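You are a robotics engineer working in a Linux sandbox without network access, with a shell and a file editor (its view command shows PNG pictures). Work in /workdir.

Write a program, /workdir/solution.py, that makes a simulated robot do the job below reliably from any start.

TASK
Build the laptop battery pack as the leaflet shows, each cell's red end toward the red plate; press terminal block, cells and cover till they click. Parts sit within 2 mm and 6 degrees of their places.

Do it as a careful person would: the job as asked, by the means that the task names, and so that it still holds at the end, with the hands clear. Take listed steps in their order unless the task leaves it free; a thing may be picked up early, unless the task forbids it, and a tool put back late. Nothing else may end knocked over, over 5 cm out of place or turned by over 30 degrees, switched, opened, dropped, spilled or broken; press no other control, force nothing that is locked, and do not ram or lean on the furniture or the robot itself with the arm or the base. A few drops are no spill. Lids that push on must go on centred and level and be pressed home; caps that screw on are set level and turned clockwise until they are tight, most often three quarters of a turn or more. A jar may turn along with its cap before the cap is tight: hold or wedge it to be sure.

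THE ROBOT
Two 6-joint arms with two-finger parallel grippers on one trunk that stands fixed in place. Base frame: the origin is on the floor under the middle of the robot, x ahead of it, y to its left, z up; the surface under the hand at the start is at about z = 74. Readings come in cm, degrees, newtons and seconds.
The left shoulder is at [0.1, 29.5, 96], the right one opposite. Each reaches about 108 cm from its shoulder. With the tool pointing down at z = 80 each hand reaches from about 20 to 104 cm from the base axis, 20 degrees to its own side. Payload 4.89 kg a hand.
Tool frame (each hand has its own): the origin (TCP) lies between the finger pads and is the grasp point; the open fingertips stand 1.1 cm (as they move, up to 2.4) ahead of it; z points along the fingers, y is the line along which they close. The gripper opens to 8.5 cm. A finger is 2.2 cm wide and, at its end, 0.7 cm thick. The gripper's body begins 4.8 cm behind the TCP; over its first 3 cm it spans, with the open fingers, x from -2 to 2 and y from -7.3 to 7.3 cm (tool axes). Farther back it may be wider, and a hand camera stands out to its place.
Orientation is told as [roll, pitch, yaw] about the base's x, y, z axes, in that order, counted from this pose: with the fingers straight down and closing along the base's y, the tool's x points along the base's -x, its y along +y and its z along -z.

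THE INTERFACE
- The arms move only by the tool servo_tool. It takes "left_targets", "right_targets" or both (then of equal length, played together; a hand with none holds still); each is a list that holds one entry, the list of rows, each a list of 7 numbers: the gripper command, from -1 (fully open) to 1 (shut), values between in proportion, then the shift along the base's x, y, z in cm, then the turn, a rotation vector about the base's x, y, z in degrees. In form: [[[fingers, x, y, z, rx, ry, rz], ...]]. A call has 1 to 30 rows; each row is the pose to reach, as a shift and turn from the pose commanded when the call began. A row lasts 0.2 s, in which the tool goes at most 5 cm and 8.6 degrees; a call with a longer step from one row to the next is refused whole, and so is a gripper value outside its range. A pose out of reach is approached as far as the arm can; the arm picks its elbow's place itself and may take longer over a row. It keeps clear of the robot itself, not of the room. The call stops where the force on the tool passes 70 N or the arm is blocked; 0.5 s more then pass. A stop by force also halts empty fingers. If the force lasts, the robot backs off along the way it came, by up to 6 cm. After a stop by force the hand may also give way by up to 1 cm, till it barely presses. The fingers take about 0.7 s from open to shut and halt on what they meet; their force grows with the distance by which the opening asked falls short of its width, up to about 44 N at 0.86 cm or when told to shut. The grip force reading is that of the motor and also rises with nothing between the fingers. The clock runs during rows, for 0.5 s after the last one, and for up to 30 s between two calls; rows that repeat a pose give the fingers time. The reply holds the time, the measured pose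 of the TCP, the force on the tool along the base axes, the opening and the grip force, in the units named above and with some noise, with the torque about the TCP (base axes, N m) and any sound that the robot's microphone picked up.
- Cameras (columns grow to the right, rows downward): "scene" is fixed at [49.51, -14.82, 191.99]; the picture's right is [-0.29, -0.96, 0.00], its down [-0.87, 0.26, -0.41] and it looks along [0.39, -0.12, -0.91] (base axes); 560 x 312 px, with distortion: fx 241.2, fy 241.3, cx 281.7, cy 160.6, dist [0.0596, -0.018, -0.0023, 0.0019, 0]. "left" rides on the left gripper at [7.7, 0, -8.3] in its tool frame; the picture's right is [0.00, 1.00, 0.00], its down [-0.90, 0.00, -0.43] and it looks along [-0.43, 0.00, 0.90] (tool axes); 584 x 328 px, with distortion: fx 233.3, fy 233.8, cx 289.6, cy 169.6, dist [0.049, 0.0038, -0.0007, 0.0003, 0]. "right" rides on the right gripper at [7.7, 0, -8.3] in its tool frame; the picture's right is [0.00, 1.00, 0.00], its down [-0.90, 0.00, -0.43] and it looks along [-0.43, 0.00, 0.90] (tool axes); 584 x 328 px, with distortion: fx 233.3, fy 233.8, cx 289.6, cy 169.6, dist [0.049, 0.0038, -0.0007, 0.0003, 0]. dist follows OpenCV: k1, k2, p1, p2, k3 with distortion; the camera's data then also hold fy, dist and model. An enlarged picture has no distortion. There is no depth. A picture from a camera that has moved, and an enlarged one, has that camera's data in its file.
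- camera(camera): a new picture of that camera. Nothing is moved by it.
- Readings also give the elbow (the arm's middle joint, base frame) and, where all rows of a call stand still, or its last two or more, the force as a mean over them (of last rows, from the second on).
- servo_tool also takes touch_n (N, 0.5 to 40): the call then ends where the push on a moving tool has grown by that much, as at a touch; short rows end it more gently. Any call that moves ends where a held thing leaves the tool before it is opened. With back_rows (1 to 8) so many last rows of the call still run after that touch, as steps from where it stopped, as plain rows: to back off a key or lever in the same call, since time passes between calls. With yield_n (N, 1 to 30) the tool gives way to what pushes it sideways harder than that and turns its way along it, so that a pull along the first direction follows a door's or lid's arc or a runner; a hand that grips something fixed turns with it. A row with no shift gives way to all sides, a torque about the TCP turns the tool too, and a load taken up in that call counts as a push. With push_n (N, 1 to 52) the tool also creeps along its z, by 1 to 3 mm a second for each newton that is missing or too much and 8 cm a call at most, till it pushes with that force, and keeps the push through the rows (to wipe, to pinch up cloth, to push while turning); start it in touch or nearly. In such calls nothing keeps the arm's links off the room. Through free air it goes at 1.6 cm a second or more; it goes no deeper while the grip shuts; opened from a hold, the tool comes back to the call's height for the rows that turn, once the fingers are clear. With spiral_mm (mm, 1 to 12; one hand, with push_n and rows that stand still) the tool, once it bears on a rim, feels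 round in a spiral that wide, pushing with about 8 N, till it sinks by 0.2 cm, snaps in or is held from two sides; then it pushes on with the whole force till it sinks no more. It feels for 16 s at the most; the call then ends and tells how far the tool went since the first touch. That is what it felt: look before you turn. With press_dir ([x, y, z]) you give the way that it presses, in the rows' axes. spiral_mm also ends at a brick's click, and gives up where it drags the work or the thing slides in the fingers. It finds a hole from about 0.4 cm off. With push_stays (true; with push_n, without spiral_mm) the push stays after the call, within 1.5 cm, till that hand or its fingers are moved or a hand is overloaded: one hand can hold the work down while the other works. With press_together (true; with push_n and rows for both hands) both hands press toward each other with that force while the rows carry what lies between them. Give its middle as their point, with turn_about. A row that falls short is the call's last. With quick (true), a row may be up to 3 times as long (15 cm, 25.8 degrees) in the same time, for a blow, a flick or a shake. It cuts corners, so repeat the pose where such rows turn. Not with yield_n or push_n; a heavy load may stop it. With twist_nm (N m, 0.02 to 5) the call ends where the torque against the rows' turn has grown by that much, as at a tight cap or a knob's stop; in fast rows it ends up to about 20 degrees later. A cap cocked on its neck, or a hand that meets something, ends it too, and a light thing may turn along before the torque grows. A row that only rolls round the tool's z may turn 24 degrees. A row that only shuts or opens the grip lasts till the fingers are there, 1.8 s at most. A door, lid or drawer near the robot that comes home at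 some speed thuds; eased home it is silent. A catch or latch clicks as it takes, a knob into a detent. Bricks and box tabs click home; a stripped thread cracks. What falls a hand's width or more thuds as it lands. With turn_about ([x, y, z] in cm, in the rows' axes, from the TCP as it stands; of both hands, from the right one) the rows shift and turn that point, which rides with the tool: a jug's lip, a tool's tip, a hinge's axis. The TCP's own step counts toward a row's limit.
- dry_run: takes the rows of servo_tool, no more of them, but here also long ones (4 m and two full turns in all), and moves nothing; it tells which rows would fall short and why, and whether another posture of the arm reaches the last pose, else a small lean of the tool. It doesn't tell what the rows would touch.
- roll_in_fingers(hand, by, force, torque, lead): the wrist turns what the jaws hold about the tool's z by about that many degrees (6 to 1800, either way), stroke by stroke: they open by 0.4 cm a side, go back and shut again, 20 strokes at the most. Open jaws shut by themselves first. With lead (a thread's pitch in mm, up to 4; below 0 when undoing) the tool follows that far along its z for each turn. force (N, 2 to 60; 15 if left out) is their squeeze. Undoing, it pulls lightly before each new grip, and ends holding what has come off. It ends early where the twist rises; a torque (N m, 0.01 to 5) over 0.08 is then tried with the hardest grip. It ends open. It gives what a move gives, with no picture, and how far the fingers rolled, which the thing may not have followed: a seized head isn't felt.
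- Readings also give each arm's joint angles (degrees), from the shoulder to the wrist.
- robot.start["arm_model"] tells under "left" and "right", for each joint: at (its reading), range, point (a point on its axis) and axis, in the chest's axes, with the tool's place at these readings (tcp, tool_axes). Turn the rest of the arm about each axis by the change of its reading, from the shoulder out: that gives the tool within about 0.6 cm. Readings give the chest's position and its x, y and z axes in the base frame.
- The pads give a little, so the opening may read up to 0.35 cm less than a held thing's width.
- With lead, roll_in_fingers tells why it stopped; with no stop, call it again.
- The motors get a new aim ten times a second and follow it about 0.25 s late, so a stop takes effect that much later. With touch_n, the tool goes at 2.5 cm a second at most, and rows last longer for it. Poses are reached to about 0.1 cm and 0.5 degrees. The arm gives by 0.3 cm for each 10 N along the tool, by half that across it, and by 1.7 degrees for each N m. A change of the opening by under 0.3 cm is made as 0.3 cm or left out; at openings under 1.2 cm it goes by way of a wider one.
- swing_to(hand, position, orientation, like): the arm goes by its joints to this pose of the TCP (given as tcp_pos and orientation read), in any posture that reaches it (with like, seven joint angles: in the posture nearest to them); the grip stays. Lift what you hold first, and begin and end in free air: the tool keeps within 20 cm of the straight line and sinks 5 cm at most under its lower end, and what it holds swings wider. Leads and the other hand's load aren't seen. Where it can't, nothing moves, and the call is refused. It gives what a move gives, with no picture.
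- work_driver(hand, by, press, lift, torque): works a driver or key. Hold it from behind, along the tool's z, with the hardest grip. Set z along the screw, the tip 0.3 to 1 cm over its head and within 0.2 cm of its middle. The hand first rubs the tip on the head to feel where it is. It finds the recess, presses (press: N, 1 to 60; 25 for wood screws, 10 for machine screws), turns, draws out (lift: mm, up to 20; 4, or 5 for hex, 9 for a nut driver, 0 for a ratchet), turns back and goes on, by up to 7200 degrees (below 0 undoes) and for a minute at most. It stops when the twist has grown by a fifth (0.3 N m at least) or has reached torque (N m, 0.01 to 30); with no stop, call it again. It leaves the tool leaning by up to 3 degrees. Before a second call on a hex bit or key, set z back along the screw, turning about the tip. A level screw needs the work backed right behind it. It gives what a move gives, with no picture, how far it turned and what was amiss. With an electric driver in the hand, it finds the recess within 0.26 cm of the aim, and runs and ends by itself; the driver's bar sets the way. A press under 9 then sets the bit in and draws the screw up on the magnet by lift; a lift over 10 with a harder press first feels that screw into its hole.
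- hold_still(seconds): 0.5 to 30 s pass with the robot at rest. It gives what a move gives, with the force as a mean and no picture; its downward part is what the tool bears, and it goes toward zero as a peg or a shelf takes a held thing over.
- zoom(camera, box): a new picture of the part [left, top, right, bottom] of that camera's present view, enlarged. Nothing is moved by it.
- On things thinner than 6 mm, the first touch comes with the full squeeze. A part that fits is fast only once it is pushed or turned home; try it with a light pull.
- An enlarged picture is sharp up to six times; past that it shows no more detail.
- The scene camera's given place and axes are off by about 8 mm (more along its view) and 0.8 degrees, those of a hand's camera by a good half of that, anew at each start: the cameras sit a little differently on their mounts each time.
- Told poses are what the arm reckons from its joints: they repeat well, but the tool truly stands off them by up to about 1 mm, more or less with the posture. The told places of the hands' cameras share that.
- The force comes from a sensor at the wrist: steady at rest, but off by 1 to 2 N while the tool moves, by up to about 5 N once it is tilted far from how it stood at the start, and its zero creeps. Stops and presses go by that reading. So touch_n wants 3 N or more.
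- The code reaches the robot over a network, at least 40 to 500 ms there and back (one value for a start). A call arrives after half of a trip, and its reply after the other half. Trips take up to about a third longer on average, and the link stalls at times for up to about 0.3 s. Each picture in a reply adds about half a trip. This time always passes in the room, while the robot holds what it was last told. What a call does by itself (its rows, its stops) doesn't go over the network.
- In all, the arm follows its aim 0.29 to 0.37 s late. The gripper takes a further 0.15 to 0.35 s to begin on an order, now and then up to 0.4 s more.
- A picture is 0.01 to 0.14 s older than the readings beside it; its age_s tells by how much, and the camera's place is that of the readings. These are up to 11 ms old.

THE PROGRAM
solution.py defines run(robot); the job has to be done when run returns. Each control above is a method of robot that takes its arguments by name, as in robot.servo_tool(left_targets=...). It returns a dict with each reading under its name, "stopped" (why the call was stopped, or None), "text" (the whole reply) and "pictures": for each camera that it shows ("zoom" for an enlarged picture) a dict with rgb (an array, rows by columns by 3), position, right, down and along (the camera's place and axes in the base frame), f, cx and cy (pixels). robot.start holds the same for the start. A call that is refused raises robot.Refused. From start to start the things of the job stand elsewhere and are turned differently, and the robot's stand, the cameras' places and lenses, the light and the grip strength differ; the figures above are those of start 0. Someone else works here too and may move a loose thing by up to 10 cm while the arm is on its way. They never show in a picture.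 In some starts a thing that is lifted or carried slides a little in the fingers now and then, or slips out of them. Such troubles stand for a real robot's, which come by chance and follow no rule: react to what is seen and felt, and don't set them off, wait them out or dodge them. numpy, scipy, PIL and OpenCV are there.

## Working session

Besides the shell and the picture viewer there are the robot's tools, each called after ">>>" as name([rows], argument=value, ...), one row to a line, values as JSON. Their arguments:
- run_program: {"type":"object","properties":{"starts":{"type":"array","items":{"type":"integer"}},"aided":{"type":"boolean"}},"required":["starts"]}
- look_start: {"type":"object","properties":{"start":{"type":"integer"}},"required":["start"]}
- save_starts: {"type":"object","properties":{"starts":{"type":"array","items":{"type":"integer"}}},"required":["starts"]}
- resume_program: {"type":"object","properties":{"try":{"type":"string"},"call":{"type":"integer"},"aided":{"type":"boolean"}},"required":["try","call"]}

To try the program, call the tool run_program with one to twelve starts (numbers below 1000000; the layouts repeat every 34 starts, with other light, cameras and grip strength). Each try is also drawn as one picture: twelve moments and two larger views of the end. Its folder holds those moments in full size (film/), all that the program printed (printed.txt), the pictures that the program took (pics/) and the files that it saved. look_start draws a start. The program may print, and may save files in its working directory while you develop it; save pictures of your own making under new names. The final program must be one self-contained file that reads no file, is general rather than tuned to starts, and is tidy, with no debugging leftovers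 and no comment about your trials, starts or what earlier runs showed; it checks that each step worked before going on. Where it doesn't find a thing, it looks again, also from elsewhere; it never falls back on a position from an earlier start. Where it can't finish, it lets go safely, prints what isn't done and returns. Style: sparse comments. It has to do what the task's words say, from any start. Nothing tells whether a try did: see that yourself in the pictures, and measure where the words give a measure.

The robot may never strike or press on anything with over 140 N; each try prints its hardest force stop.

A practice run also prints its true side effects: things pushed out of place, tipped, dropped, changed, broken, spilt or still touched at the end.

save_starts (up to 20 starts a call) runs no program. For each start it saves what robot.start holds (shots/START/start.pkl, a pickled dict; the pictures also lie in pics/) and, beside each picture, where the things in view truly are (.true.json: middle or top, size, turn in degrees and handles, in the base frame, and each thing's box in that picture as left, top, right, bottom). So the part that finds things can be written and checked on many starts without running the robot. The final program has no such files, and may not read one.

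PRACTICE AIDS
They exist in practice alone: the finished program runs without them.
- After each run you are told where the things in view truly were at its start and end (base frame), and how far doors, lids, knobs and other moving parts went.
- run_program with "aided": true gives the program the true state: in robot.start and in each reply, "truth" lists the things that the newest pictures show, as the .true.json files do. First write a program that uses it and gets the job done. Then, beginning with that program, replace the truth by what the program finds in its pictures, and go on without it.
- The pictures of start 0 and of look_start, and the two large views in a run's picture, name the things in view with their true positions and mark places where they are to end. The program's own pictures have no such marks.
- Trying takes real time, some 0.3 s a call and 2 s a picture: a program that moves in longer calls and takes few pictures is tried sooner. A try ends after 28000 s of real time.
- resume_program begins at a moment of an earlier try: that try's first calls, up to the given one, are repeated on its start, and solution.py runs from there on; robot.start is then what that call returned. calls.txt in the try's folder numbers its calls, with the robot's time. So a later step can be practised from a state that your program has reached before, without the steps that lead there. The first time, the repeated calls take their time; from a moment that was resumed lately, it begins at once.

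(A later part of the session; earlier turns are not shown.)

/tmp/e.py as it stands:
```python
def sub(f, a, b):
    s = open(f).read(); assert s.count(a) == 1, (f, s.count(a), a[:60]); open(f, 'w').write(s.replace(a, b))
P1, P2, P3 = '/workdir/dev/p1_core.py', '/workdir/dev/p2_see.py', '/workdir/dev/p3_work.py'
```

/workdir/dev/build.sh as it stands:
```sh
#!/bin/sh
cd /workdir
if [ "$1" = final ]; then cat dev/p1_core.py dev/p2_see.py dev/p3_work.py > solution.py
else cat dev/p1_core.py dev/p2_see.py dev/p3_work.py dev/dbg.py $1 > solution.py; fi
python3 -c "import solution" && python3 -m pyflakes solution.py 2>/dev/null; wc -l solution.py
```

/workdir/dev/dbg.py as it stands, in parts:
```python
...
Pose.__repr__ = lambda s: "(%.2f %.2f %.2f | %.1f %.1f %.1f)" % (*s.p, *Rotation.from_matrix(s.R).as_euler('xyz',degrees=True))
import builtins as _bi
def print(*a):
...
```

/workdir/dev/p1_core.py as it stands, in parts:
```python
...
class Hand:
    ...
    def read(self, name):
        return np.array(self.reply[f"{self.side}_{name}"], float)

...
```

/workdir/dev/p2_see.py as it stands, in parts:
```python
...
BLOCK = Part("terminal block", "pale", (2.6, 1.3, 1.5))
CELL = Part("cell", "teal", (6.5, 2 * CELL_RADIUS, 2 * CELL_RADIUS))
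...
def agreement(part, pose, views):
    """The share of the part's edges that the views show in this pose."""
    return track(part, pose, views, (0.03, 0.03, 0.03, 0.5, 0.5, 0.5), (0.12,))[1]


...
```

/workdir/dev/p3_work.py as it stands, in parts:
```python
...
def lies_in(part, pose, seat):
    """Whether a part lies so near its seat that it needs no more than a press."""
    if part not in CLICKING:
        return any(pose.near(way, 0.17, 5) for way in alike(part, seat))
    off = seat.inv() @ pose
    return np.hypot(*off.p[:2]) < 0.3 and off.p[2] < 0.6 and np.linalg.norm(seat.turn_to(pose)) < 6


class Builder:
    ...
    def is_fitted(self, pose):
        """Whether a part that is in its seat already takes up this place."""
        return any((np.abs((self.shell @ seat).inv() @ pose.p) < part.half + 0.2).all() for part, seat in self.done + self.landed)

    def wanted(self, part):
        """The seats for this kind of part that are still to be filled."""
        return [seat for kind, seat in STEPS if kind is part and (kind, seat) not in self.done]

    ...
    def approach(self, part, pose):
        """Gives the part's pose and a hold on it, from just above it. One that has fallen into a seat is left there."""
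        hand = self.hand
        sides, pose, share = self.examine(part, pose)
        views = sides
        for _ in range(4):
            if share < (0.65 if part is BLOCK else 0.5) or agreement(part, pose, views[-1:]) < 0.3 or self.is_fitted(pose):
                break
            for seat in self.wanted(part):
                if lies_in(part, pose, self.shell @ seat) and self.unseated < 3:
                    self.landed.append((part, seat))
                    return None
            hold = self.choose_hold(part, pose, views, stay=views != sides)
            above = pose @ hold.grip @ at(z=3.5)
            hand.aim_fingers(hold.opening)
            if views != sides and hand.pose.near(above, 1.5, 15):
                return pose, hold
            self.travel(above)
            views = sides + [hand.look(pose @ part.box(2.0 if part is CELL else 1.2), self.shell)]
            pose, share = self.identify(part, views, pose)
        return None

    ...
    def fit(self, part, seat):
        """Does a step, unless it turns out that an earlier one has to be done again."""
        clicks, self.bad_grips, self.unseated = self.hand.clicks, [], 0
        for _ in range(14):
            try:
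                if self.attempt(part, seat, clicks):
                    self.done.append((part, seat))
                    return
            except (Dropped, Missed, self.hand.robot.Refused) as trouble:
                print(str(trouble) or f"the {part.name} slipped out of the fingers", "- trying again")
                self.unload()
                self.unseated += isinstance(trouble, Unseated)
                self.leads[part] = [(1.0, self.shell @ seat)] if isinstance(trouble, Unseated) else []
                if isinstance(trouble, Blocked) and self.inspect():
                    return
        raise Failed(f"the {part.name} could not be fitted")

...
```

```bash
cd /workdir; cat > /tmp/e2.py <<'E'
exec(open('/tmp/e.py').read())
sub(P3, '''            if share < (0.65 if part is BLOCK else 0.5) or agreement(part, pose, views[-1:]) < 0.3 or self.is_fitted(pose):
                break
            for seat in self.wanted(part):
                if lies_in(part, pose, self.shell @ seat) and self.unseated < 3:
                    self.landed.append((part, seat))
                    return None
''', '''            if self.is_fitted(pose):
                break
            for seat in self.wanted(part):
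                if share > 0.45 and lies_in(part, pose, self.shell @ seat) and self.unseated < 3:
                    self.landed.append((part, seat))
                    return None
            if share < (0.65 if part is BLOCK else 0.5) or agreement(part, pose, views[-1:]) < 0.3:
                break
''')
sub(P3, '''if isinstance(trouble, Unseated) else []''', '''if isinstance(trouble, (Unseated, Blocked)) else []''')
E
python3 /tmp/e2.py && dev/build.sh dev/x_rand.py
```

```text
1600 solution.py
```

>>> run_program(starts=[9,12,14,15,18,13,1,2], aided=true)

```text
start 9: the program crashed; ended at 645 s after 287 calls; force stops 0; side effects: none; picture: runs/021_start9/film.png
truly, at the start (base frame, cm): blue minus plate middle [67.1, -8.7, 75.4], turned -75.0 degrees; yellow link plate middle [68.8, -14.9, 75.4], turned -75.0 degrees; yellow link plate middle [66.2, -5.6, 75.4], turned -75.0 degrees; red plus plate middle [67.9, -11.8, 75.4], turned -75.0 degrees; protection board middle [65.4, -2.5, 75.3], turned 15.0 degrees; white terminal block middle [64.1, -20.5, 74.7], turned 153.0 degrees; lithium cell middle [69.6, -24.0, 74.9], turned -55.0 degrees; lithium cell middle [64.8, -52.5, 74.9], turned 126.0 degrees; lithium cell middle [56.8, -34.8, 74.9], turned -57.0 degrees; lithium cell middle [87.8, -27.1, 74.9], turned -137.0 degrees; lithium cell middle [58.5, -18.6, 74.9], turned -113.0 degrees; lithium cell middle [88.5, -39.5, 74.9], turned 176.0 degrees; battery pack cover middle [88.6, -7.6, 74.6], turned -88.0 degrees; cell cradle middle [65.0, -36.0, 74.5], turned -90.0 degrees; slotted parts stand middle [67.1, -8.7, 74.5], turned -75.0 degrees; battery pack shell middle [77.5, -23.0, 75.2], turned -90.0 degrees
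truly, at the end (base frame, cm): blue minus plate middle [77.1, -11.5, 75.5], turned -90.0 degrees; yellow link plate middle [77.1, -25.5, 75.5], turned -89.0 degrees; yellow link plate middle [77.1, -18.5, 75.5], turned -89.0 degrees; red plus plate middle [77.1, -32.5, 75.5], turned -90.0 degrees; protection board middle [79.7, -22.0, 75.5], turned -90.0 degrees; white terminal block middle [77.5, -34.7, 75.4], turned -90.0 degrees; lithium cell middle [69.6, -24.0, 74.9], turned -55.0 degrees; lithium cell middle [56.8, -34.8, 74.9], turned -57.0 degrees; lithium cell middle [87.8, -27.1, 74.9], turned -137.0 degrees; lithium cell middle [58.5, -18.6, 74.9], turned -113.0 degrees; lithium cell middle [88.5, -39.5, 74.9], turned 176.0 degrees; battery pack cover middle [88.6, -7.6, 74.6], turned -88.0 degrees; cell cradle middle [65.0, -36.0, 74.5], turned -90.0 degrees; battery pack shell middle [77.5, -23.0, 75.2], turned -90.0 degrees; slotted parts stand middle [67.1, -8.4, 74.5], turned -74.0 degrees; battery leaflet middle [103.6, -19.4, 87.3], turned -89.0 degrees
the minus plate slipped out of the fingers - trying again
the link plate slipped out of the fingers - trying again
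the protection board slipped out of the fingers - trying again
the protection board was not gripped - trying again
the protection board was not gripped - trying again
the terminal block slipped out of the fingers - trying again
Traceback (most recent call last):
  File "solution.py", line 1482, in run
    builder.build()
    ~~~~~~~~~~~~~^^
  File "solution.py", line 1468, in build
    self.fit(part, seat)
    ~~~~~~~~^^^^^^^^^^^^
  File "solution.py", line 1535, in new
    r = old(*a, **k)
  File "solution.py", line 1448, in fit
    if self.attempt(part, seat, clicks):
       ~~~~~~~~~~~~^^^^^^^^^^^^^^^^^^^^
  File "solution.py", line 1426, in attempt
    found = self.find(part, seat)
  File "solution.py", line 1177, in find
    found = self.approach(part, self.leads[part].pop(0)[1])
  File "solution.py", line 1160, in approach
    hold = self.choose_hold(part, pose, views, stay=views != sides)
  File "solution.py", line 1108, in choose_hold
    for effort, hold in holds(part, pose):
                        ~~~~~^^^^^^^^^^^^
  File "solution.py", line 857, in holds
    shifts = np.array([0, -0.5, 0.5, -1, 1] + [-1.7, 1.7] * (part is CELL and length > 6)) * max(0.5, length * 0.17)
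                                              ~~~~~~~~~~~~^~~~~~~~~~~~~~~~~~~~~~~~~~~~~~~
TypeError: can't multiply sequence by non-int of type 'numpy.bool'

start 12: the program crashed; ended at 644 s after 278 calls; force stops 0; side effects: none; picture: runs/021_start12/film.png
truly, at the start (base frame, cm): blue minus plate middle [42.2, -6.9, 75.4], turned -96.0 degrees; yellow link plate middle [41.6, -13.3, 75.4], turned -96.0 degrees; yellow link plate middle [42.6, -3.8, 75.4], turned -96.0 degrees; red plus plate middle [41.9, -10.1, 75.4], turned -96.0 degrees; protection board middle [42.9, -0.6, 75.3], turned -6.0 degrees; white terminal block middle [53.8, -1.2, 74.7], turned 83.0 degrees; lithium cell middle [39.0, -19.6, 74.9], turned -27.0 degrees; lithium cell middle [63.0, -14.5, 74.9], turned 54.0 degrees; lithium cell middle [32.1, -33.2, 74.9], turned -77.0 degrees; lithium cell middle [52.9, -45.3, 74.9], turned -127.0 degrees; lithium cell middle [33.3, -10.9, 74.9], turned 56.0 degrees; lithium cell middle [50.6, -45.1, 74.9], turned 55.0 degrees; battery pack cover middle [64.3, -38.1, 74.6], turned -78.0 degrees; cell cradle middle [40.0, -36.0, 74.5], turned -90.0 degrees; slotted parts stand middle [42.2, -6.9, 74.5], turned -96.0 degrees; battery pack shell middle [52.5, -23.0, 75.2], turned -90.0 degrees
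truly, at the end (base frame, cm): blue minus plate middle [52.0, -11.5, 75.5], turned 90.0 degrees; yellow link plate middle [52.1, -25.5, 75.5], turned -90.0 degrees; yellow link plate middle [52.0, -18.5, 75.5], turned -90.0 degrees; red plus plate middle [52.1, -32.5, 75.5], turned -90.0 degrees; protection board middle [54.7, -22.0, 75.5], turned 90.0 degrees; white terminal block middle [52.5, -34.7, 75.4], turned -90.0 degrees; lithium cell middle [39.0, -19.6, 74.9], turned -27.0 degrees; lithium cell middle [63.0, -14.5, 74.9], turned 54.0 degrees; lithium cell middle [32.1, -33.2, 74.9], turned -77.0 degrees; lithium cell middle [52.9, -45.3, 74.9], turned -127.0 degrees; lithium cell middle [33.3, -10.9, 74.9], turned 56.0 degrees; lithium cell middle [50.6, -45.1, 74.9], turned 55.0 degrees; battery pack cover middle [64.3, -38.1, 74.6], turned -78.0 degrees; cell cradle middle [40.0, -36.0, 74.5], turned -90.0 degrees; battery pack shell middle [52.5, -23.0, 75.2], turned -90.0 degrees; slotted parts stand middle [42.2, -6.9, 74.5], turned -96.0 degrees
the minus plate slipped out of the fingers - trying again
the link plate slipped out of the fingers - trying again
the protection board slipped out of the fingers - trying again
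the terminal block slipped out of the fingers - trying again
Traceback (most recent call last):
  File "solution.py", line 1482, in run
    builder.build()
    ~~~~~~~~~~~~~^^
  File "solution.py", line 1468, in build
    self.fit(part, seat)
    ~~~~~~~~^^^^^^^^^^^^
  File "solution.py", line 1535, in new
    r = old(*a, **k)
  File "solution.py", line 1448, in fit
    if self.attempt(part, seat, clicks):
       ~~~~~~~~~~~~^^^^^^^^^^^^^^^^^^^^
  File "solution.py", line 1426, in attempt
    found = self.find(part, seat)
  File "solution.py", line 1177, in find
    found = self.approach(part, self.leads[part].pop(0)[1])
  File "solution.py", line 1160, in approach
    hold = self.choose_hold(part, pose, views, stay=views != sides)
  File "solution.py", line 1108, in choose_hold
    for effort, hold in holds(part, pose):
                        ~~~~~^^^^^^^^^^^^
  File "solution.py", line 857, in holds
    shifts = np.array([0, -0.5, 0.5, -1, 1] + [-1.7, 1.7] * (part is CELL and length > 6)) * max(0.5, length * 0.17)
                                              ~~~~~~~~~~~~^~~~~~~~~~~~~~~~~~~~~~~~~~~~~~~
TypeError: can't multiply sequence by non-int of type 'numpy.bool'

start 14: the program crashed; ended at 349 s after 173 calls; force stops 0; side effects: none; picture: runs/021_start14/film.png
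truly, at the start (base frame, cm): blue minus plate middle [62.8, -8.3, 75.4], turned -79.0 degrees; yellow link plate middle [64.1, -14.6, 75.4], turned -79.0 degrees; yellow link plate middle [62.2, -5.1, 75.4], turned -79.0 degrees; red plus plate middle [63.5, -11.4, 75.4], turned -79.0 degrees; protection board middle [61.6, -2.0, 75.3], turned 11.0 degrees; white terminal block middle [72.0, -53.4, 74.7], turned -160.0 degrees; lithium cell middle [75.5, -47.0, 74.9], turned 82.0 degrees; lithium cell middle [54.2, -11.0, 74.9], turned -96.0 degrees; lithium cell middle [65.5, -28.1, 74.9], turned -90.0 degrees; lithium cell middle [59.7, -29.5, 75.4], turned 93.0 degrees; lithium cell middle [51.8, -22.8, 74.9], turned -107.0 degrees; lithium cell middle [51.8, -35.0, 74.9], turned -98.0 degrees; battery pack cover middle [83.1, -22.6, 74.6], turned -86.0 degrees; cell cradle middle [61.2, -36.6, 74.5], turned -85.0 degrees; wireless card middle [38.0, -73.0, 90.1], turned -83.0 degrees; slotted parts stand middle [62.8, -8.3, 74.5], turned -79.0 degrees
truly, at the end (base frame, cm): blue minus plate middle [72.1, -11.5, 75.5], turned -90.0 degrees; yellow link plate middle [72.1, -25.5, 75.5], turned -91.0 degrees; yellow link plate middle [72.1, -18.5, 75.5], turned -90.0 degrees; red plus plate middle [72.1, -32.5, 75.5], turned -90.0 degrees; protection board middle [74.7, -22.0, 75.5], turned -90.0 degrees; white terminal block middle [72.5, -34.8, 75.4], turned -90.0 degrees; lithium cell middle [75.5, -47.0, 74.9], turned 82.0 degrees; lithium cell middle [54.2, -11.0, 74.9], turned -96.0 degrees; lithium cell middle [65.5, -28.1, 74.9], turned -90.0 degrees; lithium cell middle [59.7, -29.5, 75.4], turned 93.0 degrees; lithium cell middle [51.8, -22.8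, 74.9], turned -107.0 degrees; lithium cell middle [51.8, -35.0, 74.9], turned -98.0 degrees; battery pack cover middle [83.1, -22.6, 74.6], turned -86.0 degrees; cell cradle middle [61.2, -36.6, 74.5], turned -85.0 degrees; battery pack shell middle [72.5, -23.0, 75.2], turned -90.0 degrees; slotted parts stand middle [62.8, -8.3, 74.5], turned -79.0 degrees
the protection board slipped out of the fingers - trying again
Traceback (most recent call last):
  File "solution.py", line 1482, in run
    builder.build()
    ~~~~~~~~~~~~~^^
  File "solution.py", line 1468, in build
    self.fit(part, seat)
    ~~~~~~~~^^^^^^^^^^^^
  File "solution.py", line 1535, in new
    r = old(*a, **k)
  File "solution.py", line 1448, in fit
    if self.attempt(part, seat, clicks):
       ~~~~~~~~~~~~^^^^^^^^^^^^^^^^^^^^
  File "solution.py", line 1426, in attempt
    found = self.find(part, seat)
  File "solution.py", line 1177, in find
    found = self.approach(part, self.leads[part].pop(0)[1])
  File "solution.py", line 1160, in approach
    hold = self.choose_hold(part, pose, views, stay=views != sides)
  File "solution.py", line 1108, in choose_hold
    for effort, hold in holds(part, pose):
                        ~~~~~^^^^^^^^^^^^
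  File "solution.py", line 857, in holds
    shifts = np.array([0, -0.5, 0.5, -1, 1] + [-1.7, 1.7] * (part is CELL and length > 6)) * max(0.5, length * 0.17)
                                              ~~~~~~~~~~~~^~~~~~~~~~~~~~~~~~~~~~~~~~~~~~~
TypeError: can't multiply sequence by non-int of type 'numpy.bool'

start 15: the program crashed; ended at 782 s after 355 calls; force stops 0; side effects: none; picture: runs/021_start15/film.png
truly, at the start (base frame, cm): blue minus plate middle [57.5, -9.0, 75.4], turned -104.0 degrees; yellow link plate middle [56.0, -15.2, 75.4], turned -104.0 degrees; yellow link plate middle [58.3, -5.9, 75.4], turned -104.0 degrees; red plus plate middle [56.8, -12.1, 75.4], turned -104.0 degrees; protection board middle [59.1, -2.8, 75.3], turned -14.0 degrees; white terminal block middle [57.1, -22.4, 74.7], turned -102.0 degrees; lithium cell middle [75.6, -48.2, 74.9], turned 166.0 degrees; lithium cell middle [60.5, -55.7, 74.9], turned -177.0 degrees; lithium cell middle [78.4, -41.5, 74.9], turned -26.0 degrees; lithium cell middle [52.3, -33.9, 74.9], turned -131.0 degrees; lithium cell middle [65.9, -35.2, 74.9], turned -84.0 degrees; lithium cell middle [60.0, -44.6, 75.4], turned 0.0 degrees; battery pack cover middle [81.7, -14.7, 74.6], turned -80.0 degrees; slotted parts stand middle [57.5, -9.0, 74.5], turned -104.0 degrees; wireless card middle [38.0, -73.0, 90.1], turned -83.0 degrees; cell cradle middle [60.0, -36.0, 74.5], turned -90.0 degrees
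truly, at the end (base frame, cm): blue minus plate middle [72.1, -11.5, 75.5], turned -90.0 degrees; yellow link plate middle [72.1, -25.5, 75.5], turned -90.0 degrees; yellow link plate middle [72.2, -18.4, 75.5], turned -90.0 degrees; red plus plate middle [72.0, -32.5, 75.5], turned -90.0 degrees; protection board middle [74.7, -22.0, 75.5], turned -90.0 degrees; white terminal block middle [72.5, -34.7, 75.4], turned -90.0 degrees; lithium cell middle [75.6, -48.2, 74.9], turned 166.0 degrees; lithium cell middle [60.5, -55.7, 74.9], turned -177.0 degrees; lithium cell middle [78.4, -41.5, 74.9], turned -26.0 degrees; lithium cell middle [52.3, -33.9, 74.9], turned -131.0 degrees; lithium cell middle [65.9, -35.2, 74.9], turned -84.0 degrees; lithium cell middle [60.0, -44.6, 75.4], turned 0.0 degrees; battery pack cover middle [81.7, -14.7, 74.6], turned -80.0 degrees; cell cradle middle [60.0, -36.0, 74.5], turned -90.0 degrees; battery pack shell middle [72.5, -23.0, 75.2], turned -90.0 degrees; slotted parts stand middle [57.4, -8.8, 74.5], turned -103.0 degrees
the plus plate slipped out of the fingers - trying again
the link plate slipped out of the fingers - trying again
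the link plate slipped out of the fingers - trying again
the link plate was not gripped - trying again
the link plate was not gripped - trying again
the link plate was not gripped - trying again
solution.py:1550: UserWarning: Gimbal lock detected. Setting third angle to zero since it is not possible to uniquely determine all angles.
  def _tb(s, part, pose, hold): print(_t(), ' hold', hold.grip, 'open %.2f' % hold.opening, hold.use, 'yaw %.0f' % (pose @ hold.grip).yaw)
the link plate was not gripped - trying again
the protection board slipped out of the fingers - trying again
the terminal block slipped out of the fingers - trying again
Traceback (most recent call last):
  File "solution.py", line 1482, in run
    builder.build()
    ~~~~~~~~~~~~~^^
  File "solution.py", line 1468, in build
    self.fit(part, seat)
    ~~~~~~~~^^^^^^^^^^^^
  File "solution.py", line 1535, in new
    r = old(*a, **k)
  File "solution.py", line 1448, in fit
    if self.attempt(part, seat, clicks):
       ~~~~~~~~~~~~^^^^^^^^^^^^^^^^^^^^
  File "solution.py", line 1426, in attempt
    found = self.find(part, seat)
  File "solution.py", line 1177, in find
    found = self.approach(part, self.leads[part].pop(0)[1])
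  File "solution.py", line 1160, in approach
    hold = self.choose_hold(part, pose, views, stay=views != sides)
  File "solution.py", line 1108, in choose_hold
    for effort, hold in holds(part, pose):
                        ~~~~~^^^^^^^^^^^^
  File "solution.py", line 857, in holds
    shifts = np.array([0, -0.5, 0.5, -1, 1] + [-1.7, 1.7] * (part is CELL and length > 6)) * max(0.5, length * 0.17)
                                              ~~~~~~~~~~~~^~~~~~~~~~~~~~~~~~~~~~~~~~~~~~~
TypeError: can't multiply sequence by non-int of type 'numpy.bool'

start 18: the program crashed; ended at 390 s after 196 calls; force stops 0; side effects: none; picture: runs/021_start18/film.png
truly, at the start (base frame, cm): blue minus plate middle [53.1, -17.2, 75.4], turned -84.0 degrees; yellow link plate middle [53.7, -23.6, 75.4], turned -84.0 degrees; yellow link plate middle [52.7, -14.0, 75.4], turned -84.0 degrees; red plus plate middle [53.4, -20.4, 75.4], turned -84.0 degrees; protection board middle [52.4, -10.8, 75.3], turned 6.0 degrees; white terminal block middle [70.0, -13.8, 74.7], turned -1.0 degrees; lithium cell middle [44.3, -26.6, 74.9], turned 50.0 degrees; lithium cell middle [41.9, -41.0, 74.9], turned -72.0 degrees; lithium cell middle [69.7, -55.6, 74.9], turned -148.0 degrees; lithium cell middle [53.1, -47.0, 75.4], turned -176.0 degrees; lithium cell middle [61.5, -52.5, 74.9], turned 176.0 degrees; lithium cell middle [53.6, -31.7, 74.9], turned 132.0 degrees; battery pack cover middle [75.4, -31.0, 74.6], turned 77.0 degrees; slotted parts stand middle [53.1, -17.2, 74.5], turned -84.0 degrees; cell cradle middle [49.4, -45.4, 74.5], turned -90.0 degrees; wireless card middle [28.0, -83.0, 90.1], turned -83.0 degrees
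truly, at the end (base frame, cm): blue minus plate middle [62.2, -21.5, 75.5], turned -90.0 degrees; yellow link plate middle [62.2, -35.5, 75.5], turned -89.0 degrees; yellow link plate middle [62.2, -28.6, 75.5], turned -89.0 degrees; red plus plate middle [62.2, -42.5, 75.5], turned -90.0 degrees; protection board middle [64.8, -32.1, 75.5], turned 90.0 degrees; white terminal block middle [62.6, -44.9, 75.6], turned -90.0 degrees; lithium cell middle [44.3, -26.6, 74.9], turned 50.0 degrees; lithium cell middle [41.9, -41.0, 74.9], turned -72.0 degrees; lithium cell middle [69.7, -55.6, 74.9], turned -148.0 degrees; lithium cell middle [53.1, -47.0, 75.4], turned -176.0 degrees; lithium cell middle [61.5, -52.5, 74.9], turned 176.0 degrees; lithium cell middle [53.6, -31.7, 74.9], turned 132.0 degrees; battery pack cover middle [75.4, -31.0, 74.6], turned 77.0 degrees; cell cradle middle [49.4, -45.4, 74.5], turned -90.0 degrees; battery pack shell middle [62.6, -33.1, 75.2], turned -90.0 degrees; slotted parts stand middle [53.1, -17.2, 74.5], turned -84.0 degrees
the protection board slipped out of the fingers - trying again
the terminal block slipped out of the fingers - trying again
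Traceback (most recent call last):
  File "solution.py", line 1482, in run
    builder.build()
    ~~~~~~~~~~~~~^^
  File "solution.py", line 1468, in build
    self.fit(part, seat)
    ~~~~~~~~^^^^^^^^^^^^
  File "solution.py", line 1535, in new
    r = old(*a, **k)
  File "solution.py", line 1448, in fit
    if self.attempt(part, seat, clicks):
       ~~~~~~~~~~~~^^^^^^^^^^^^^^^^^^^^
  File "solution.py", line 1426, in attempt
    found = self.find(part, seat)
  File "solution.py", line 1177, in find
    found = self.approach(part, self.leads[part].pop(0)[1])
  File "solution.py", line 1160, in approach
    hold = self.choose_hold(part, pose, views, stay=views != sides)
  File "solution.py", line 1108, in choose_hold
    for effort, hold in holds(part, pose):
                        ~~~~~^^^^^^^^^^^^
  File "solution.py", line 857, in holds
    shifts = np.array([0, -0.5, 0.5, -1, 1] + [-1.7, 1.7] * (part is CELL and length > 6)) * max(0.5, length * 0.17)
                                              ~~~~~~~~~~~~^~~~~~~~~~~~~~~~~~~~~~~~~~~~~~~
TypeError: can't multiply sequence by non-int of type 'numpy.bool'

start 13: the program ran to its end; ended at 604 s after 313 calls; force stops 0; side effects: none; picture: runs/021_start13/film.png
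truly, at the start (base frame, cm): blue minus plate middle [72.0, -8.6, 75.4], turned -83.0 degrees; yellow link plate middle [72.8, -14.9, 75.4], turned -83.0 degrees; yellow link plate middle [71.6, -5.4, 75.4], turned -83.0 degrees; red plus plate middle [72.4, -11.7, 75.4], turned -83.0 degrees; protection board middle [71.2, -2.2, 75.3], turned 7.0 degrees; white terminal block middle [92.8, -37.8, 74.7], turned 106.0 degrees; lithium cell middle [62.7, -24.2, 74.9], turned -91.0 degrees; lithium cell middle [62.6, -36.1, 74.9], turned -98.0 degrees; lithium cell middle [67.2, -21.9, 74.9], turned 97.0 degrees; lithium cell middle [87.9, -44.8, 74.9], turned -115.0 degrees; lithium cell middle [69.9, -34.8, 75.4], turned -110.0 degrees; lithium cell middle [74.9, -56.4, 74.9], turned 155.0 degrees; battery pack cover middle [94.0, -20.1, 74.6], turned -76.0 degrees; laptop drive middle [32.0, -60.0, 90.3], turned -83.0 degrees; cell cradle middle [70.1, -36.3, 74.5], turned -93.0 degrees; slotted parts stand middle [72.0, -8.6, 74.5], turned -83.0 degrees
truly, at the end (base frame, cm): blue minus plate middle [82.0, -11.5, 75.5], turned -90.0 degrees; yellow link plate middle [82.0, -25.5, 75.5], turned -90.0 degrees; yellow link plate middle [81.9, -18.5, 75.5], turned -90.0 degrees; red plus plate middle [82.0, -32.5, 75.5], turned -90.0 degrees; protection board middle [84.6, -21.9, 75.5], turned -90.0 degrees; white terminal block middle [82.4, -35.3, 75.6], turned -92.0 degrees; lithium cell middle [62.7, -24.2, 74.9], turned -91.0 degrees; lithium cell middle [62.6, -36.1, 74.9], turned -98.0 degrees; lithium cell middle [67.2, -21.9, 74.9], turned 97.0 degrees; lithium cell middle [87.9, -44.8, 74.9], turned -115.0 degrees; lithium cell middle [69.9,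 -34.8, 75.4], turned -110.0 degrees; lithium cell middle [74.9, -56.4, 74.9], turned 155.0 degrees; battery pack cover middle [94.0, -20.1, 74.6], turned -76.0 degrees; slotted parts stand middle [72.0, -8.5, 74.5], turned -83.0 degrees; battery pack shell middle [82.4, -23.0, 75.2], turned -90.0 degrees; cell cradle middle [70.1, -36.3, 74.5], turned -93.0 degrees
the minus plate slipped out of the fingers - trying again
the protection board slipped out of the fingers - trying again
the terminal block slipped out of the fingers - trying again
Stopped: the terminal block was not found. Not fitted: terminal block, cell, cell, cell, cell, cell, cell, cover

start 1: the program crashed; ended at 693 s after 317 calls; force stops 0; side effects: none; picture: runs/021_start1/film.png
truly, at the start (base frame, cm): blue minus plate middle [57.9, -9.7, 75.4], turned -94.0 degrees; yellow link plate middle [57.4, -16.1, 75.4], turned -94.0 degrees; yellow link plate middle [58.1, -6.5, 75.4], turned -94.0 degrees; red plus plate middle [57.6, -12.9, 75.4], turned -94.0 degrees; protection board middle [58.3, -3.3, 75.3], turned -4.0 degrees; white terminal block middle [72.5, -1.7, 74.7], turned 58.0 degrees; lithium cell middle [60.4, -34.5, 75.4], turned -78.0 degrees; lithium cell middle [62.4, -57.7, 74.9], turned 155.0 degrees; lithium cell middle [70.3, -53.3, 74.9], turned -73.0 degrees; lithium cell middle [52.7, -30.6, 74.9], turned 101.0 degrees; lithium cell middle [50.1, -45.4, 74.9], turned -34.0 degrees; lithium cell middle [82.0, -43.8, 74.9], turned -89.0 degrees; battery pack cover middle [83.2, -19.6, 74.6], turned -97.0 degrees; wireless card middle [38.0, -73.0, 90.1], turned -83.0 degrees; wireless card middle [33.0, -73.0, 90.1], turned -90.0 degrees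; slotted parts stand middle [57.9, -9.7, 74.5], turned -94.0 degrees
truly, at the end (base frame, cm): blue minus plate middle [72.1, -11.6, 75.5], turned -90.0 degrees; yellow link plate middle [72.1, -18.6, 75.5], turned -90.0 degrees; yellow link plate middle [72.1, -25.6, 75.5], turned -90.0 degrees; red plus plate middle [72.1, -32.6, 75.5], turned 90.0 degrees; protection board middle [74.8, -22.1, 75.5], turned 90.0 degrees; white terminal block middle [72.5, -34.8, 75.4], turned -90.0 degrees; lithium cell middle [60.4, -34.5, 75.4], turned -78.0 degrees; lithium cell middle [62.4, -57.7, 74.9], turned 155.0 degrees; lithium cell middle [70.3, -53.3, 74.9], turned -73.0 degrees; lithium cell middle [52.7, -30.6, 74.9], turned 101.0 degrees; lithium cell middle [50.1, -45.4, 74.9], turned -34.0 degrees; lithium cell middle [82.0, -43.8, 74.9], turned -89.0 degrees; battery pack cover middle [83.2, -19.6, 74.6], turned -97.0 degrees; cell cradle middle [60.0, -36.0, 74.5], turned -90.0 degrees; battery pack shell middle [72.5, -23.1, 75.2], turned -90.0 degrees; slotted parts stand middle [57.9, -9.6, 74.5], turned -94.0 degrees
the plus plate slipped out of the fingers - trying again
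the link plate slipped out of the fingers - trying again
the link plate slipped out of the fingers - trying again
solution.py:1550: UserWarning: Gimbal lock detected. Setting third angle to zero since it is not possible to uniquely determine all angles.
  def _tb(s, part, pose, hold): print(_t(), ' hold', hold.grip, 'open %.2f' % hold.opening, hold.use, 'yaw %.0f' % (pose @ hold.grip).yaw)
the link plate slipped out of the fingers - trying again
the protection board slipped out of the fingers - trying again
the terminal block slipped out of the fingers - trying again
Traceback (most recent call last):
  File "solution.py", line 1482, in run
    builder.build()
    ~~~~~~~~~~~~~^^
  File "solution.py", line 1468, in build
    self.fit(part, seat)
    ~~~~~~~~^^^^^^^^^^^^
  File "solution.py", line 1535, in new
    r = old(*a, **k)
  File "solution.py", line 1448, in fit
    if self.attempt(part, seat, clicks):
       ~~~~~~~~~~~~^^^^^^^^^^^^^^^^^^^^
  File "solution.py", line 1426, in attempt
    found = self.find(part, seat)
  File "solution.py", line 1177, in find
    found = self.approach(part, self.leads[part].pop(0)[1])
  File "solution.py", line 1160, in approach
    hold = self.choose_hold(part, pose, views, stay=views != sides)
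  File "solution.py", line 1108, in choose_hold
    for effort, hold in holds(part, pose):
                        ~~~~~^^^^^^^^^^^^
  File "solution.py", line 857, in holds
    shifts = np.array([0, -0.5, 0.5, -1, 1] + [-1.7, 1.7] * (part is CELL and length > 6)) * max(0.5, length * 0.17)
                                              ~~~~~~~~~~~~^~~~~~~~~~~~~~~~~~~~~~~~~~~~~~~
TypeError: can't multiply sequence by non-int of type 'numpy.bool'

start 2: the program crashed; ended at 430 s after 194 calls; force stops 0; side effects: none; picture: runs/021_start2/film.png
truly, at the start (base frame, cm): blue minus plate middle [67.3, -13.4, 75.4], turned -74.0 degrees; yellow link plate middle [69.1, -19.5, 75.4], turned -74.0 degrees; yellow link plate middle [66.4, -10.3, 75.4], turned -74.0 degrees; red plus plate middle [68.2, -16.4, 75.4], turned -74.0 degrees; protection board middle [65.5, -7.2, 75.3], turned 16.0 degrees; white terminal block middle [62.3, 0.2, 74.7], turned -137.0 degrees; lithium cell middle [58.7, -23.0, 74.9], turned -97.0 degrees; lithium cell middle [81.4, -41.8, 74.9], turned -85.0 degrees; lithium cell middle [77.9, -44.3, 74.9], turned 61.0 degrees; lithium cell middle [68.7, -53.8, 74.9], turned 170.0 degrees; lithium cell middle [65.0, -46.0, 75.5], turned -25.0 degrees; lithium cell middle [59.0, -34.6, 74.9], turned -95.0 degrees; battery pack cover middle [91.4, -37.4, 74.6], turned 90.0 degrees; wireless card middle [43.0, -73.0, 90.1], turned -83.0 degrees; wireless card middle [38.0, -73.0, 90.1], turned -90.0 degrees; laptop drive middle [27.0, -60.0, 90.3], turned -83.0 degrees
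truly, at the end (base frame, cm): blue minus plate middle [77.1, -11.5, 75.5], turned -90.0 degrees; yellow link plate middle [77.1, -25.5, 75.5], turned -90.0 degrees; yellow link plate middle [77.1, -18.5, 75.5], turned -90.0 degrees; red plus plate middle [77.1, -32.5, 75.5], turned -90.0 degrees; protection board middle [79.7, -22.0, 75.5], turned -90.0 degrees; white terminal block middle [77.5, -34.8, 75.4], turned -89.0 degrees; lithium cell middle [58.7, -23.0, 74.9], turned -97.0 degrees; lithium cell middle [81.4, -41.8, 74.9], turned -85.0 degrees; lithium cell middle [77.9, -44.3, 74.9], turned 61.0 degrees; lithium cell middle [68.7, -53.8, 74.9], turned 170.0 degrees; lithium cell middle [65.0, -46.0, 75.5], turned -25.0 degrees; lithium cell middle [59.0, -34.6, 74.9], turned -95.0 degrees; battery pack cover middle [91.4, -37.4, 74.6], turned 90.0 degrees; slotted parts stand middle [67.3, -13.4, 74.5], turned -74.0 degrees; battery pack shell middle [77.5, -23.0, 75.2], turned -90.0 degrees; cell cradle middle [66.9, -37.2, 74.5], turned -93.0 degrees
the plus plate slipped out of the fingers - trying again
the link plate slipped out of the fingers - trying again
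the protection board slipped out of the fingers - trying again
the terminal block slipped out of the fingers - trying again
Traceback (most recent call last):
  File "solution.py", line 1482, in run
    builder.build()
    ~~~~~~~~~~~~~^^
  File "solution.py", line 1468, in build
    self.fit(part, seat)
    ~~~~~~~~^^^^^^^^^^^^
  File "solution.py", line 1535, in new
    r = old(*a, **k)
  File "solution.py", line 1448, in fit
    if self.attempt(part, seat, clicks):
       ~~~~~~~~~~~~^^^^^^^^^^^^^^^^^^^^
  File "solution.py", line 1426, in attempt
    found = self.find(part, seat)
  File "solution.py", line 1177, in find
    found = self.approach(part, self.leads[part].pop(0)[1])
  File "solution.py", line 1160, in approach
    hold = self.choose_hold(part, pose, views, stay=views != sides)
  File "solution.py", line 1108, in choose_hold
    for effort, hold in holds(part, pose):
                        ~~~~~^^^^^^^^^^^^
  File "solution.py", line 857, in holds
    shifts = np.array([0, -0.5, 0.5, -1, 1] + [-1.7, 1.7] * (part is CELL and length > 6)) * max(0.5, length * 0.17)
                                              ~~~~~~~~~~~~^~~~~~~~~~~~~~~~~~~~~~~~~~~~~~~
TypeError: can't multiply sequence by non-int of type 'numpy.bool'
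```

```bash
cd /workdir; cat > /tmp/e3.py <<'E'
exec(open('/tmp/e.py').read())
sub(P3, '''        shifts = np.array([0, -0.5, 0.5, -1, 1] + [-1.7, 1.7] * (part is CELL and length > 6)) * max(0.5, length * 0.17)
''', '''        shifts = np.array([0, -0.5, 0.5, -1, 1, -1.7, 1.7][:7 if part is CELL else 5]) * max(0.5, length * 0.17)
''')
sub('/workdir/dev/dbg.py', 'import builtins as _bi', 'import builtins as _bi, warnings as _w\n_w.filterwarnings("ignore", message="Gimbal")')
E
python3 /tmp/e3.py; awk '/===== 5/{p=1} p' runs/021_start13/log.txt | cut -c1-150 | head -40; echo; awk '/===== 5/{p=1} p' runs/021_start18/log.txt | cut -c1-150 | head -40
```

```text
[360 v53] ===== 5 terminal block
[364 v54]  rec1 (15.83 10.86 0.07 | 0.4 0.1 -74.1) 1.14 true-est [ 0.03  0.03 -0.12] yaw 0.0 tilt 0
[369 v55]  rec2 (15.85 10.90 0.02 | 0.4 -0.1 -74.1) 1.17 true-est [ 0.06 -0.   -0.07] yaw 0.0 tilt 0
[369 v55]  hold (0.00 -0.00 2.66 | 0.0 0.0 90.0) open 4.00 fit yaw -74
[376 v55]  taken 2.60
      route [16. 11.] [17.  5.] [13.  6.] [13.  0.]
[383 v56]  inhand (-0.01 -0.05 0.08 | -4.7 0.0 -0.0) true-est [ 0.01  0.12 -0.05] yaw 0.2 tilt 0
[387 v56]  ! FORCED DROP at (12.89 0.49 4.53 | -0.0 -5.0 -179.9)
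the terminal block slipped out of the fingers - trying again
[399 v60] survey cove:0.97,0.50 cell:0.74,0.74,0.73,0.72,0.71,0.69,0.57 plus: minu: link: prot: term:0.58,0.50
[406 v61]  rec1 (12.69 0.36 1.34 | 97.5 -17.1 97.1) 0.70 true-est [-0.15 -0.38  0.72] yaw -9.2 tilt 66
[409 v62]  rec2 (13.39 0.48 0.89 | 66.1 0.9 90.2) 0.61 true-est [-0.04 -0.02 -0.05] yaw -2.2 tilt 66
[415 v63]  rec1 (1.72 -18.33 3.13 | 73.6 4.1 -2.3) 0.75 true-est [ 11.01   4.   -18.86] yaw 90.3 tilt 66
[418 v64]  rec2 (3.17 -19.26 0.14 | 90.8 -0.3 -0.8) 0.48 true-est [  9.9    0.4  -19.85] yaw 88.8 tilt 66
[431 v68] survey cove:0.98,0.49 cell:0.74,0.74,0.73,0.72,0.71,0.69,0.58 plus: minu: link: prot: term:0.57,0.47
[437 v69]  rec1 (12.63 0.32 1.42 | 97.3 -16.9 96.9) 0.70 true-est [-0.13 -0.46  0.8 ] yaw -8.9 tilt 66
[440 v70]  rec2 (13.36 0.49 0.87 | 66.5 0.9 90.3) 0.62 true-est [-0.05 -0.02 -0.02] yaw -2.3 tilt 66
[445 v71]  rec1 (-20.32 -9.77 0.54 | 67.1 70.3 -122.6) 0.40 true-est [ -9.31 -14.19 -30.83] yaw -149.5 tilt 66
[448 v72]  rec2 (-22.08 -9.38 2.65 | 170.9 68.2 -5.6) 0.39 true-est [ 14.39  -8.18 -32.89] yaw 93.6 tilt 66
[452 v73]  rec1 (-19.60 -12.29 0.90 | -154.7 2.9 97.4) 0.69 true-est [  8.37  30.86 -15.04] yaw -9.4 tilt 66
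[454 v74]  rec2 (-19.42 -12.25 1.22 | -153.7 2.6 97.4) 0.42 true-est [  8.38  30.6  -15.15] yaw -9.4 tilt 66
[480 v86] survey cove:0.96,0.47 cell:0.74,0.74,0.73,0.72,0.71,0.69,0.54 plus: minu: link: prot: term:0.57,0.45
[488 v87]  rec1 (12.54 0.29 1.65 | 97.3 -17.9 96.9) 0.73 true-est [-0.2  -0.67  0.92] yaw -8.9 tilt 66
[490 v88]  rec2 (13.37 0.46 0.89 | 65.8 0.8 90.1) 0.61 true-est [-0.02 -0.03 -0.03] yaw -2.1 tilt 66
[494 v89]  rec1 (23.69 5.67 -0.02 | 89.6 -0.6 155.9) 0.73 true-est [ 7.3   0.86 -8.99] yaw -67.9 tilt 66
[497 v90]  rec2 (23.65 5.59 0.13 | 89.4 -0.3 155.6) 0.63 true-est [ 7.25  0.78 -8.93] yaw -67.6 tilt 66
[503 v91]  rec1 (-19.64 -10.77 2.51 | 136.0 75.7 -140.6) 0.56 true-est [ -6.45 -31.07  14.51] yaw -131.5 tilt 66
[505 v92]  rec2 (-21.25 -9.37 0.66 | 156.6 -1.1 97.6) 0.49 true-est [ 5.16 32.71 14.05] yaw -9.6 tilt 66
[510 v93]  rec1 (-19.56 -12.23 0.99 | -155.9 4.9 101.2) 0.52 true-est [  6.01  31.57 -14.54] yaw -13.3 tilt 66
[512 v94]  rec2 (-19.40 -12.23 1.26 | -154.1 3.0 97.4) 0.44 true-est [  8.34  30.68 -14.92] yaw -9.5 tilt 66
[518 v95]  rec1 (32.62 -7.32 2.95 | 64.4 -1.9 66.6) 0.82 true-est [ -0.61   7.09 -19.63] yaw 21.4 tilt 66
[521 v96]  rec2 (34.15 -7.91 0.03 | 179.8 0.2 -114.6) 0.61 true-est [ 1.05 22.38 -0.75] yaw -157.5 tilt 66
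[528 v97]  rec1 (-11.39 -0.41 1.90 | -159.9 74.8 168.5) 0.33 true-est [-5.3  13.48 20.11] yaw -80.5 tilt 66
[531 v98]  rec2 (-12.34 -1.23 1.93 | 105.7 81.3 62.5) 0.27 true-est [ 3.08 18.53 17.64] yaw 25.5 tilt 66
[555 v110] survey cove:0.90,0.47 cell:0.74,0.74,0.73,0.72,0.71,0.69,0.52 plus: minu: link: prot: term:0.59,0.43
[564 v111]  rec1 (12.51 0.27 1.68 | 97.4 -17.9 96.8) 0.71 true-est [-0.19 -0.69  0.95] yaw -8.8 tilt 66
[567 v112]  rec2 (13.36 0.48 0.86 | 65.8 1.1 90.1) 0.59 true-est [-0.04 -0.   -0.01] yaw -2.2 tilt 66
[572 v113]  rec1 (-7.49 -12.75 3.43 | -137.6 -81.3 25.8) 0.47 true-est [ 1.16 14.55 20.06] yaw 62.1 tilt 66
[574 v114]  rec2 (-9.19 -11.55 1.97 | 95.7 72.3 -167.3) 0.44 true-est [ -6.44 -23.01   9.07] yaw -104.7 tilt 66
[577 v115]  rec1 (-20.23 -9.59 0.69 | 54.3 76.0 -166.1) 0.40 true-est [ -8.65 -28.55 -18.41] yaw -105.9 tilt 66

[301 v46] ===== 5 terminal block
[303 v47]  rec1 (-18.32 7.89 0.07 | -0.5 -0.1 179.3) 1.14 true-est [-0.07 -0.05 -0.12] yaw -0.3 tilt 0
[308 v48]  rec2 (-18.36 7.94 -0.01 | -0.5 0.2 179.0) 1.15 true-est [-0.1   0.   -0.04] yaw 0.0 tilt 0
[308 v48]  hold (0.00 0.00 2.66 | 0.0 0.0 -90.0) open 4.00 fit yaw -1
[315 v48]  taken 2.61
      route [-18.   8.] [17.  6.] [13.  6.] [13.  0.]
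[320 v48]  ! FORCED DROP at (16.83 6.00 6.11 | -0.1 -0.5 81.6)
the terminal block slipped out of the fingers - trying again
[331 v52] survey cove:0.92,0.51 cell:0.74,0.74,0.72,0.72,0.70,0.68,0.67 plus: minu: link: prot: term:0.90,0.50
[340 v53]  rec1 (10.98 6.36 0.08 | -0.4 0.1 175.4) 1.01 true-est [ 0.03  0.01 -0.13] yaw 0.6 tilt 0
[344 v54]  rec2 (10.94 6.41 -0.01 | -0.5 0.2 175.7) 1.09 true-est [-0.01  0.06 -0.04] yaw 0.3 tilt 0
[344 v54]  hold (0.00 -0.00 2.66 | 0.0 0.0 -90.0) open 4.00 fit yaw -4
[352 v54]  taken 2.61
      route [11.  6.] [17.  6.] [13.  6.] [13.  0.]
[357 v55]  inhand (-0.01 -0.02 0.01 | 0.0 -0.0 -0.0) true-est [ 0.05 -0.02 -0.03] yaw 1.0 tilt 1
[369 v55]  lower True (-0.04 -0.01 0.36 | 0.1 0.3 -0.0) [0.3 0.1 1.2]
      press 26 z 4.10 [-6.7  1.3 27.2] [0.04 0.15 0.  ]
[379 v55]  pressed 0.21
      press 38 z 4.08 [-9.   1.3 36.7] [0.11 0.22 0.  ]
[386 v55]  pressed 0.19
No click was heard from the terminal block, though it lies at its full depth.
[388 v56]  sits True (0.05 -0.10 0.01 | -0.1 0.0 -0.0) 0.81 true-est [ 0.07 -0.17  0.1 ] yaw 0.0 tilt 21
[388 v56] ===== 6 cell
[390 v57]  rec1 (8.87 -20.23 0.25 | 0.0 0.7 17.7) 0.94 true-est [ 0.1   0.04 -0.1 ] yaw 0.4 tilt 0
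```

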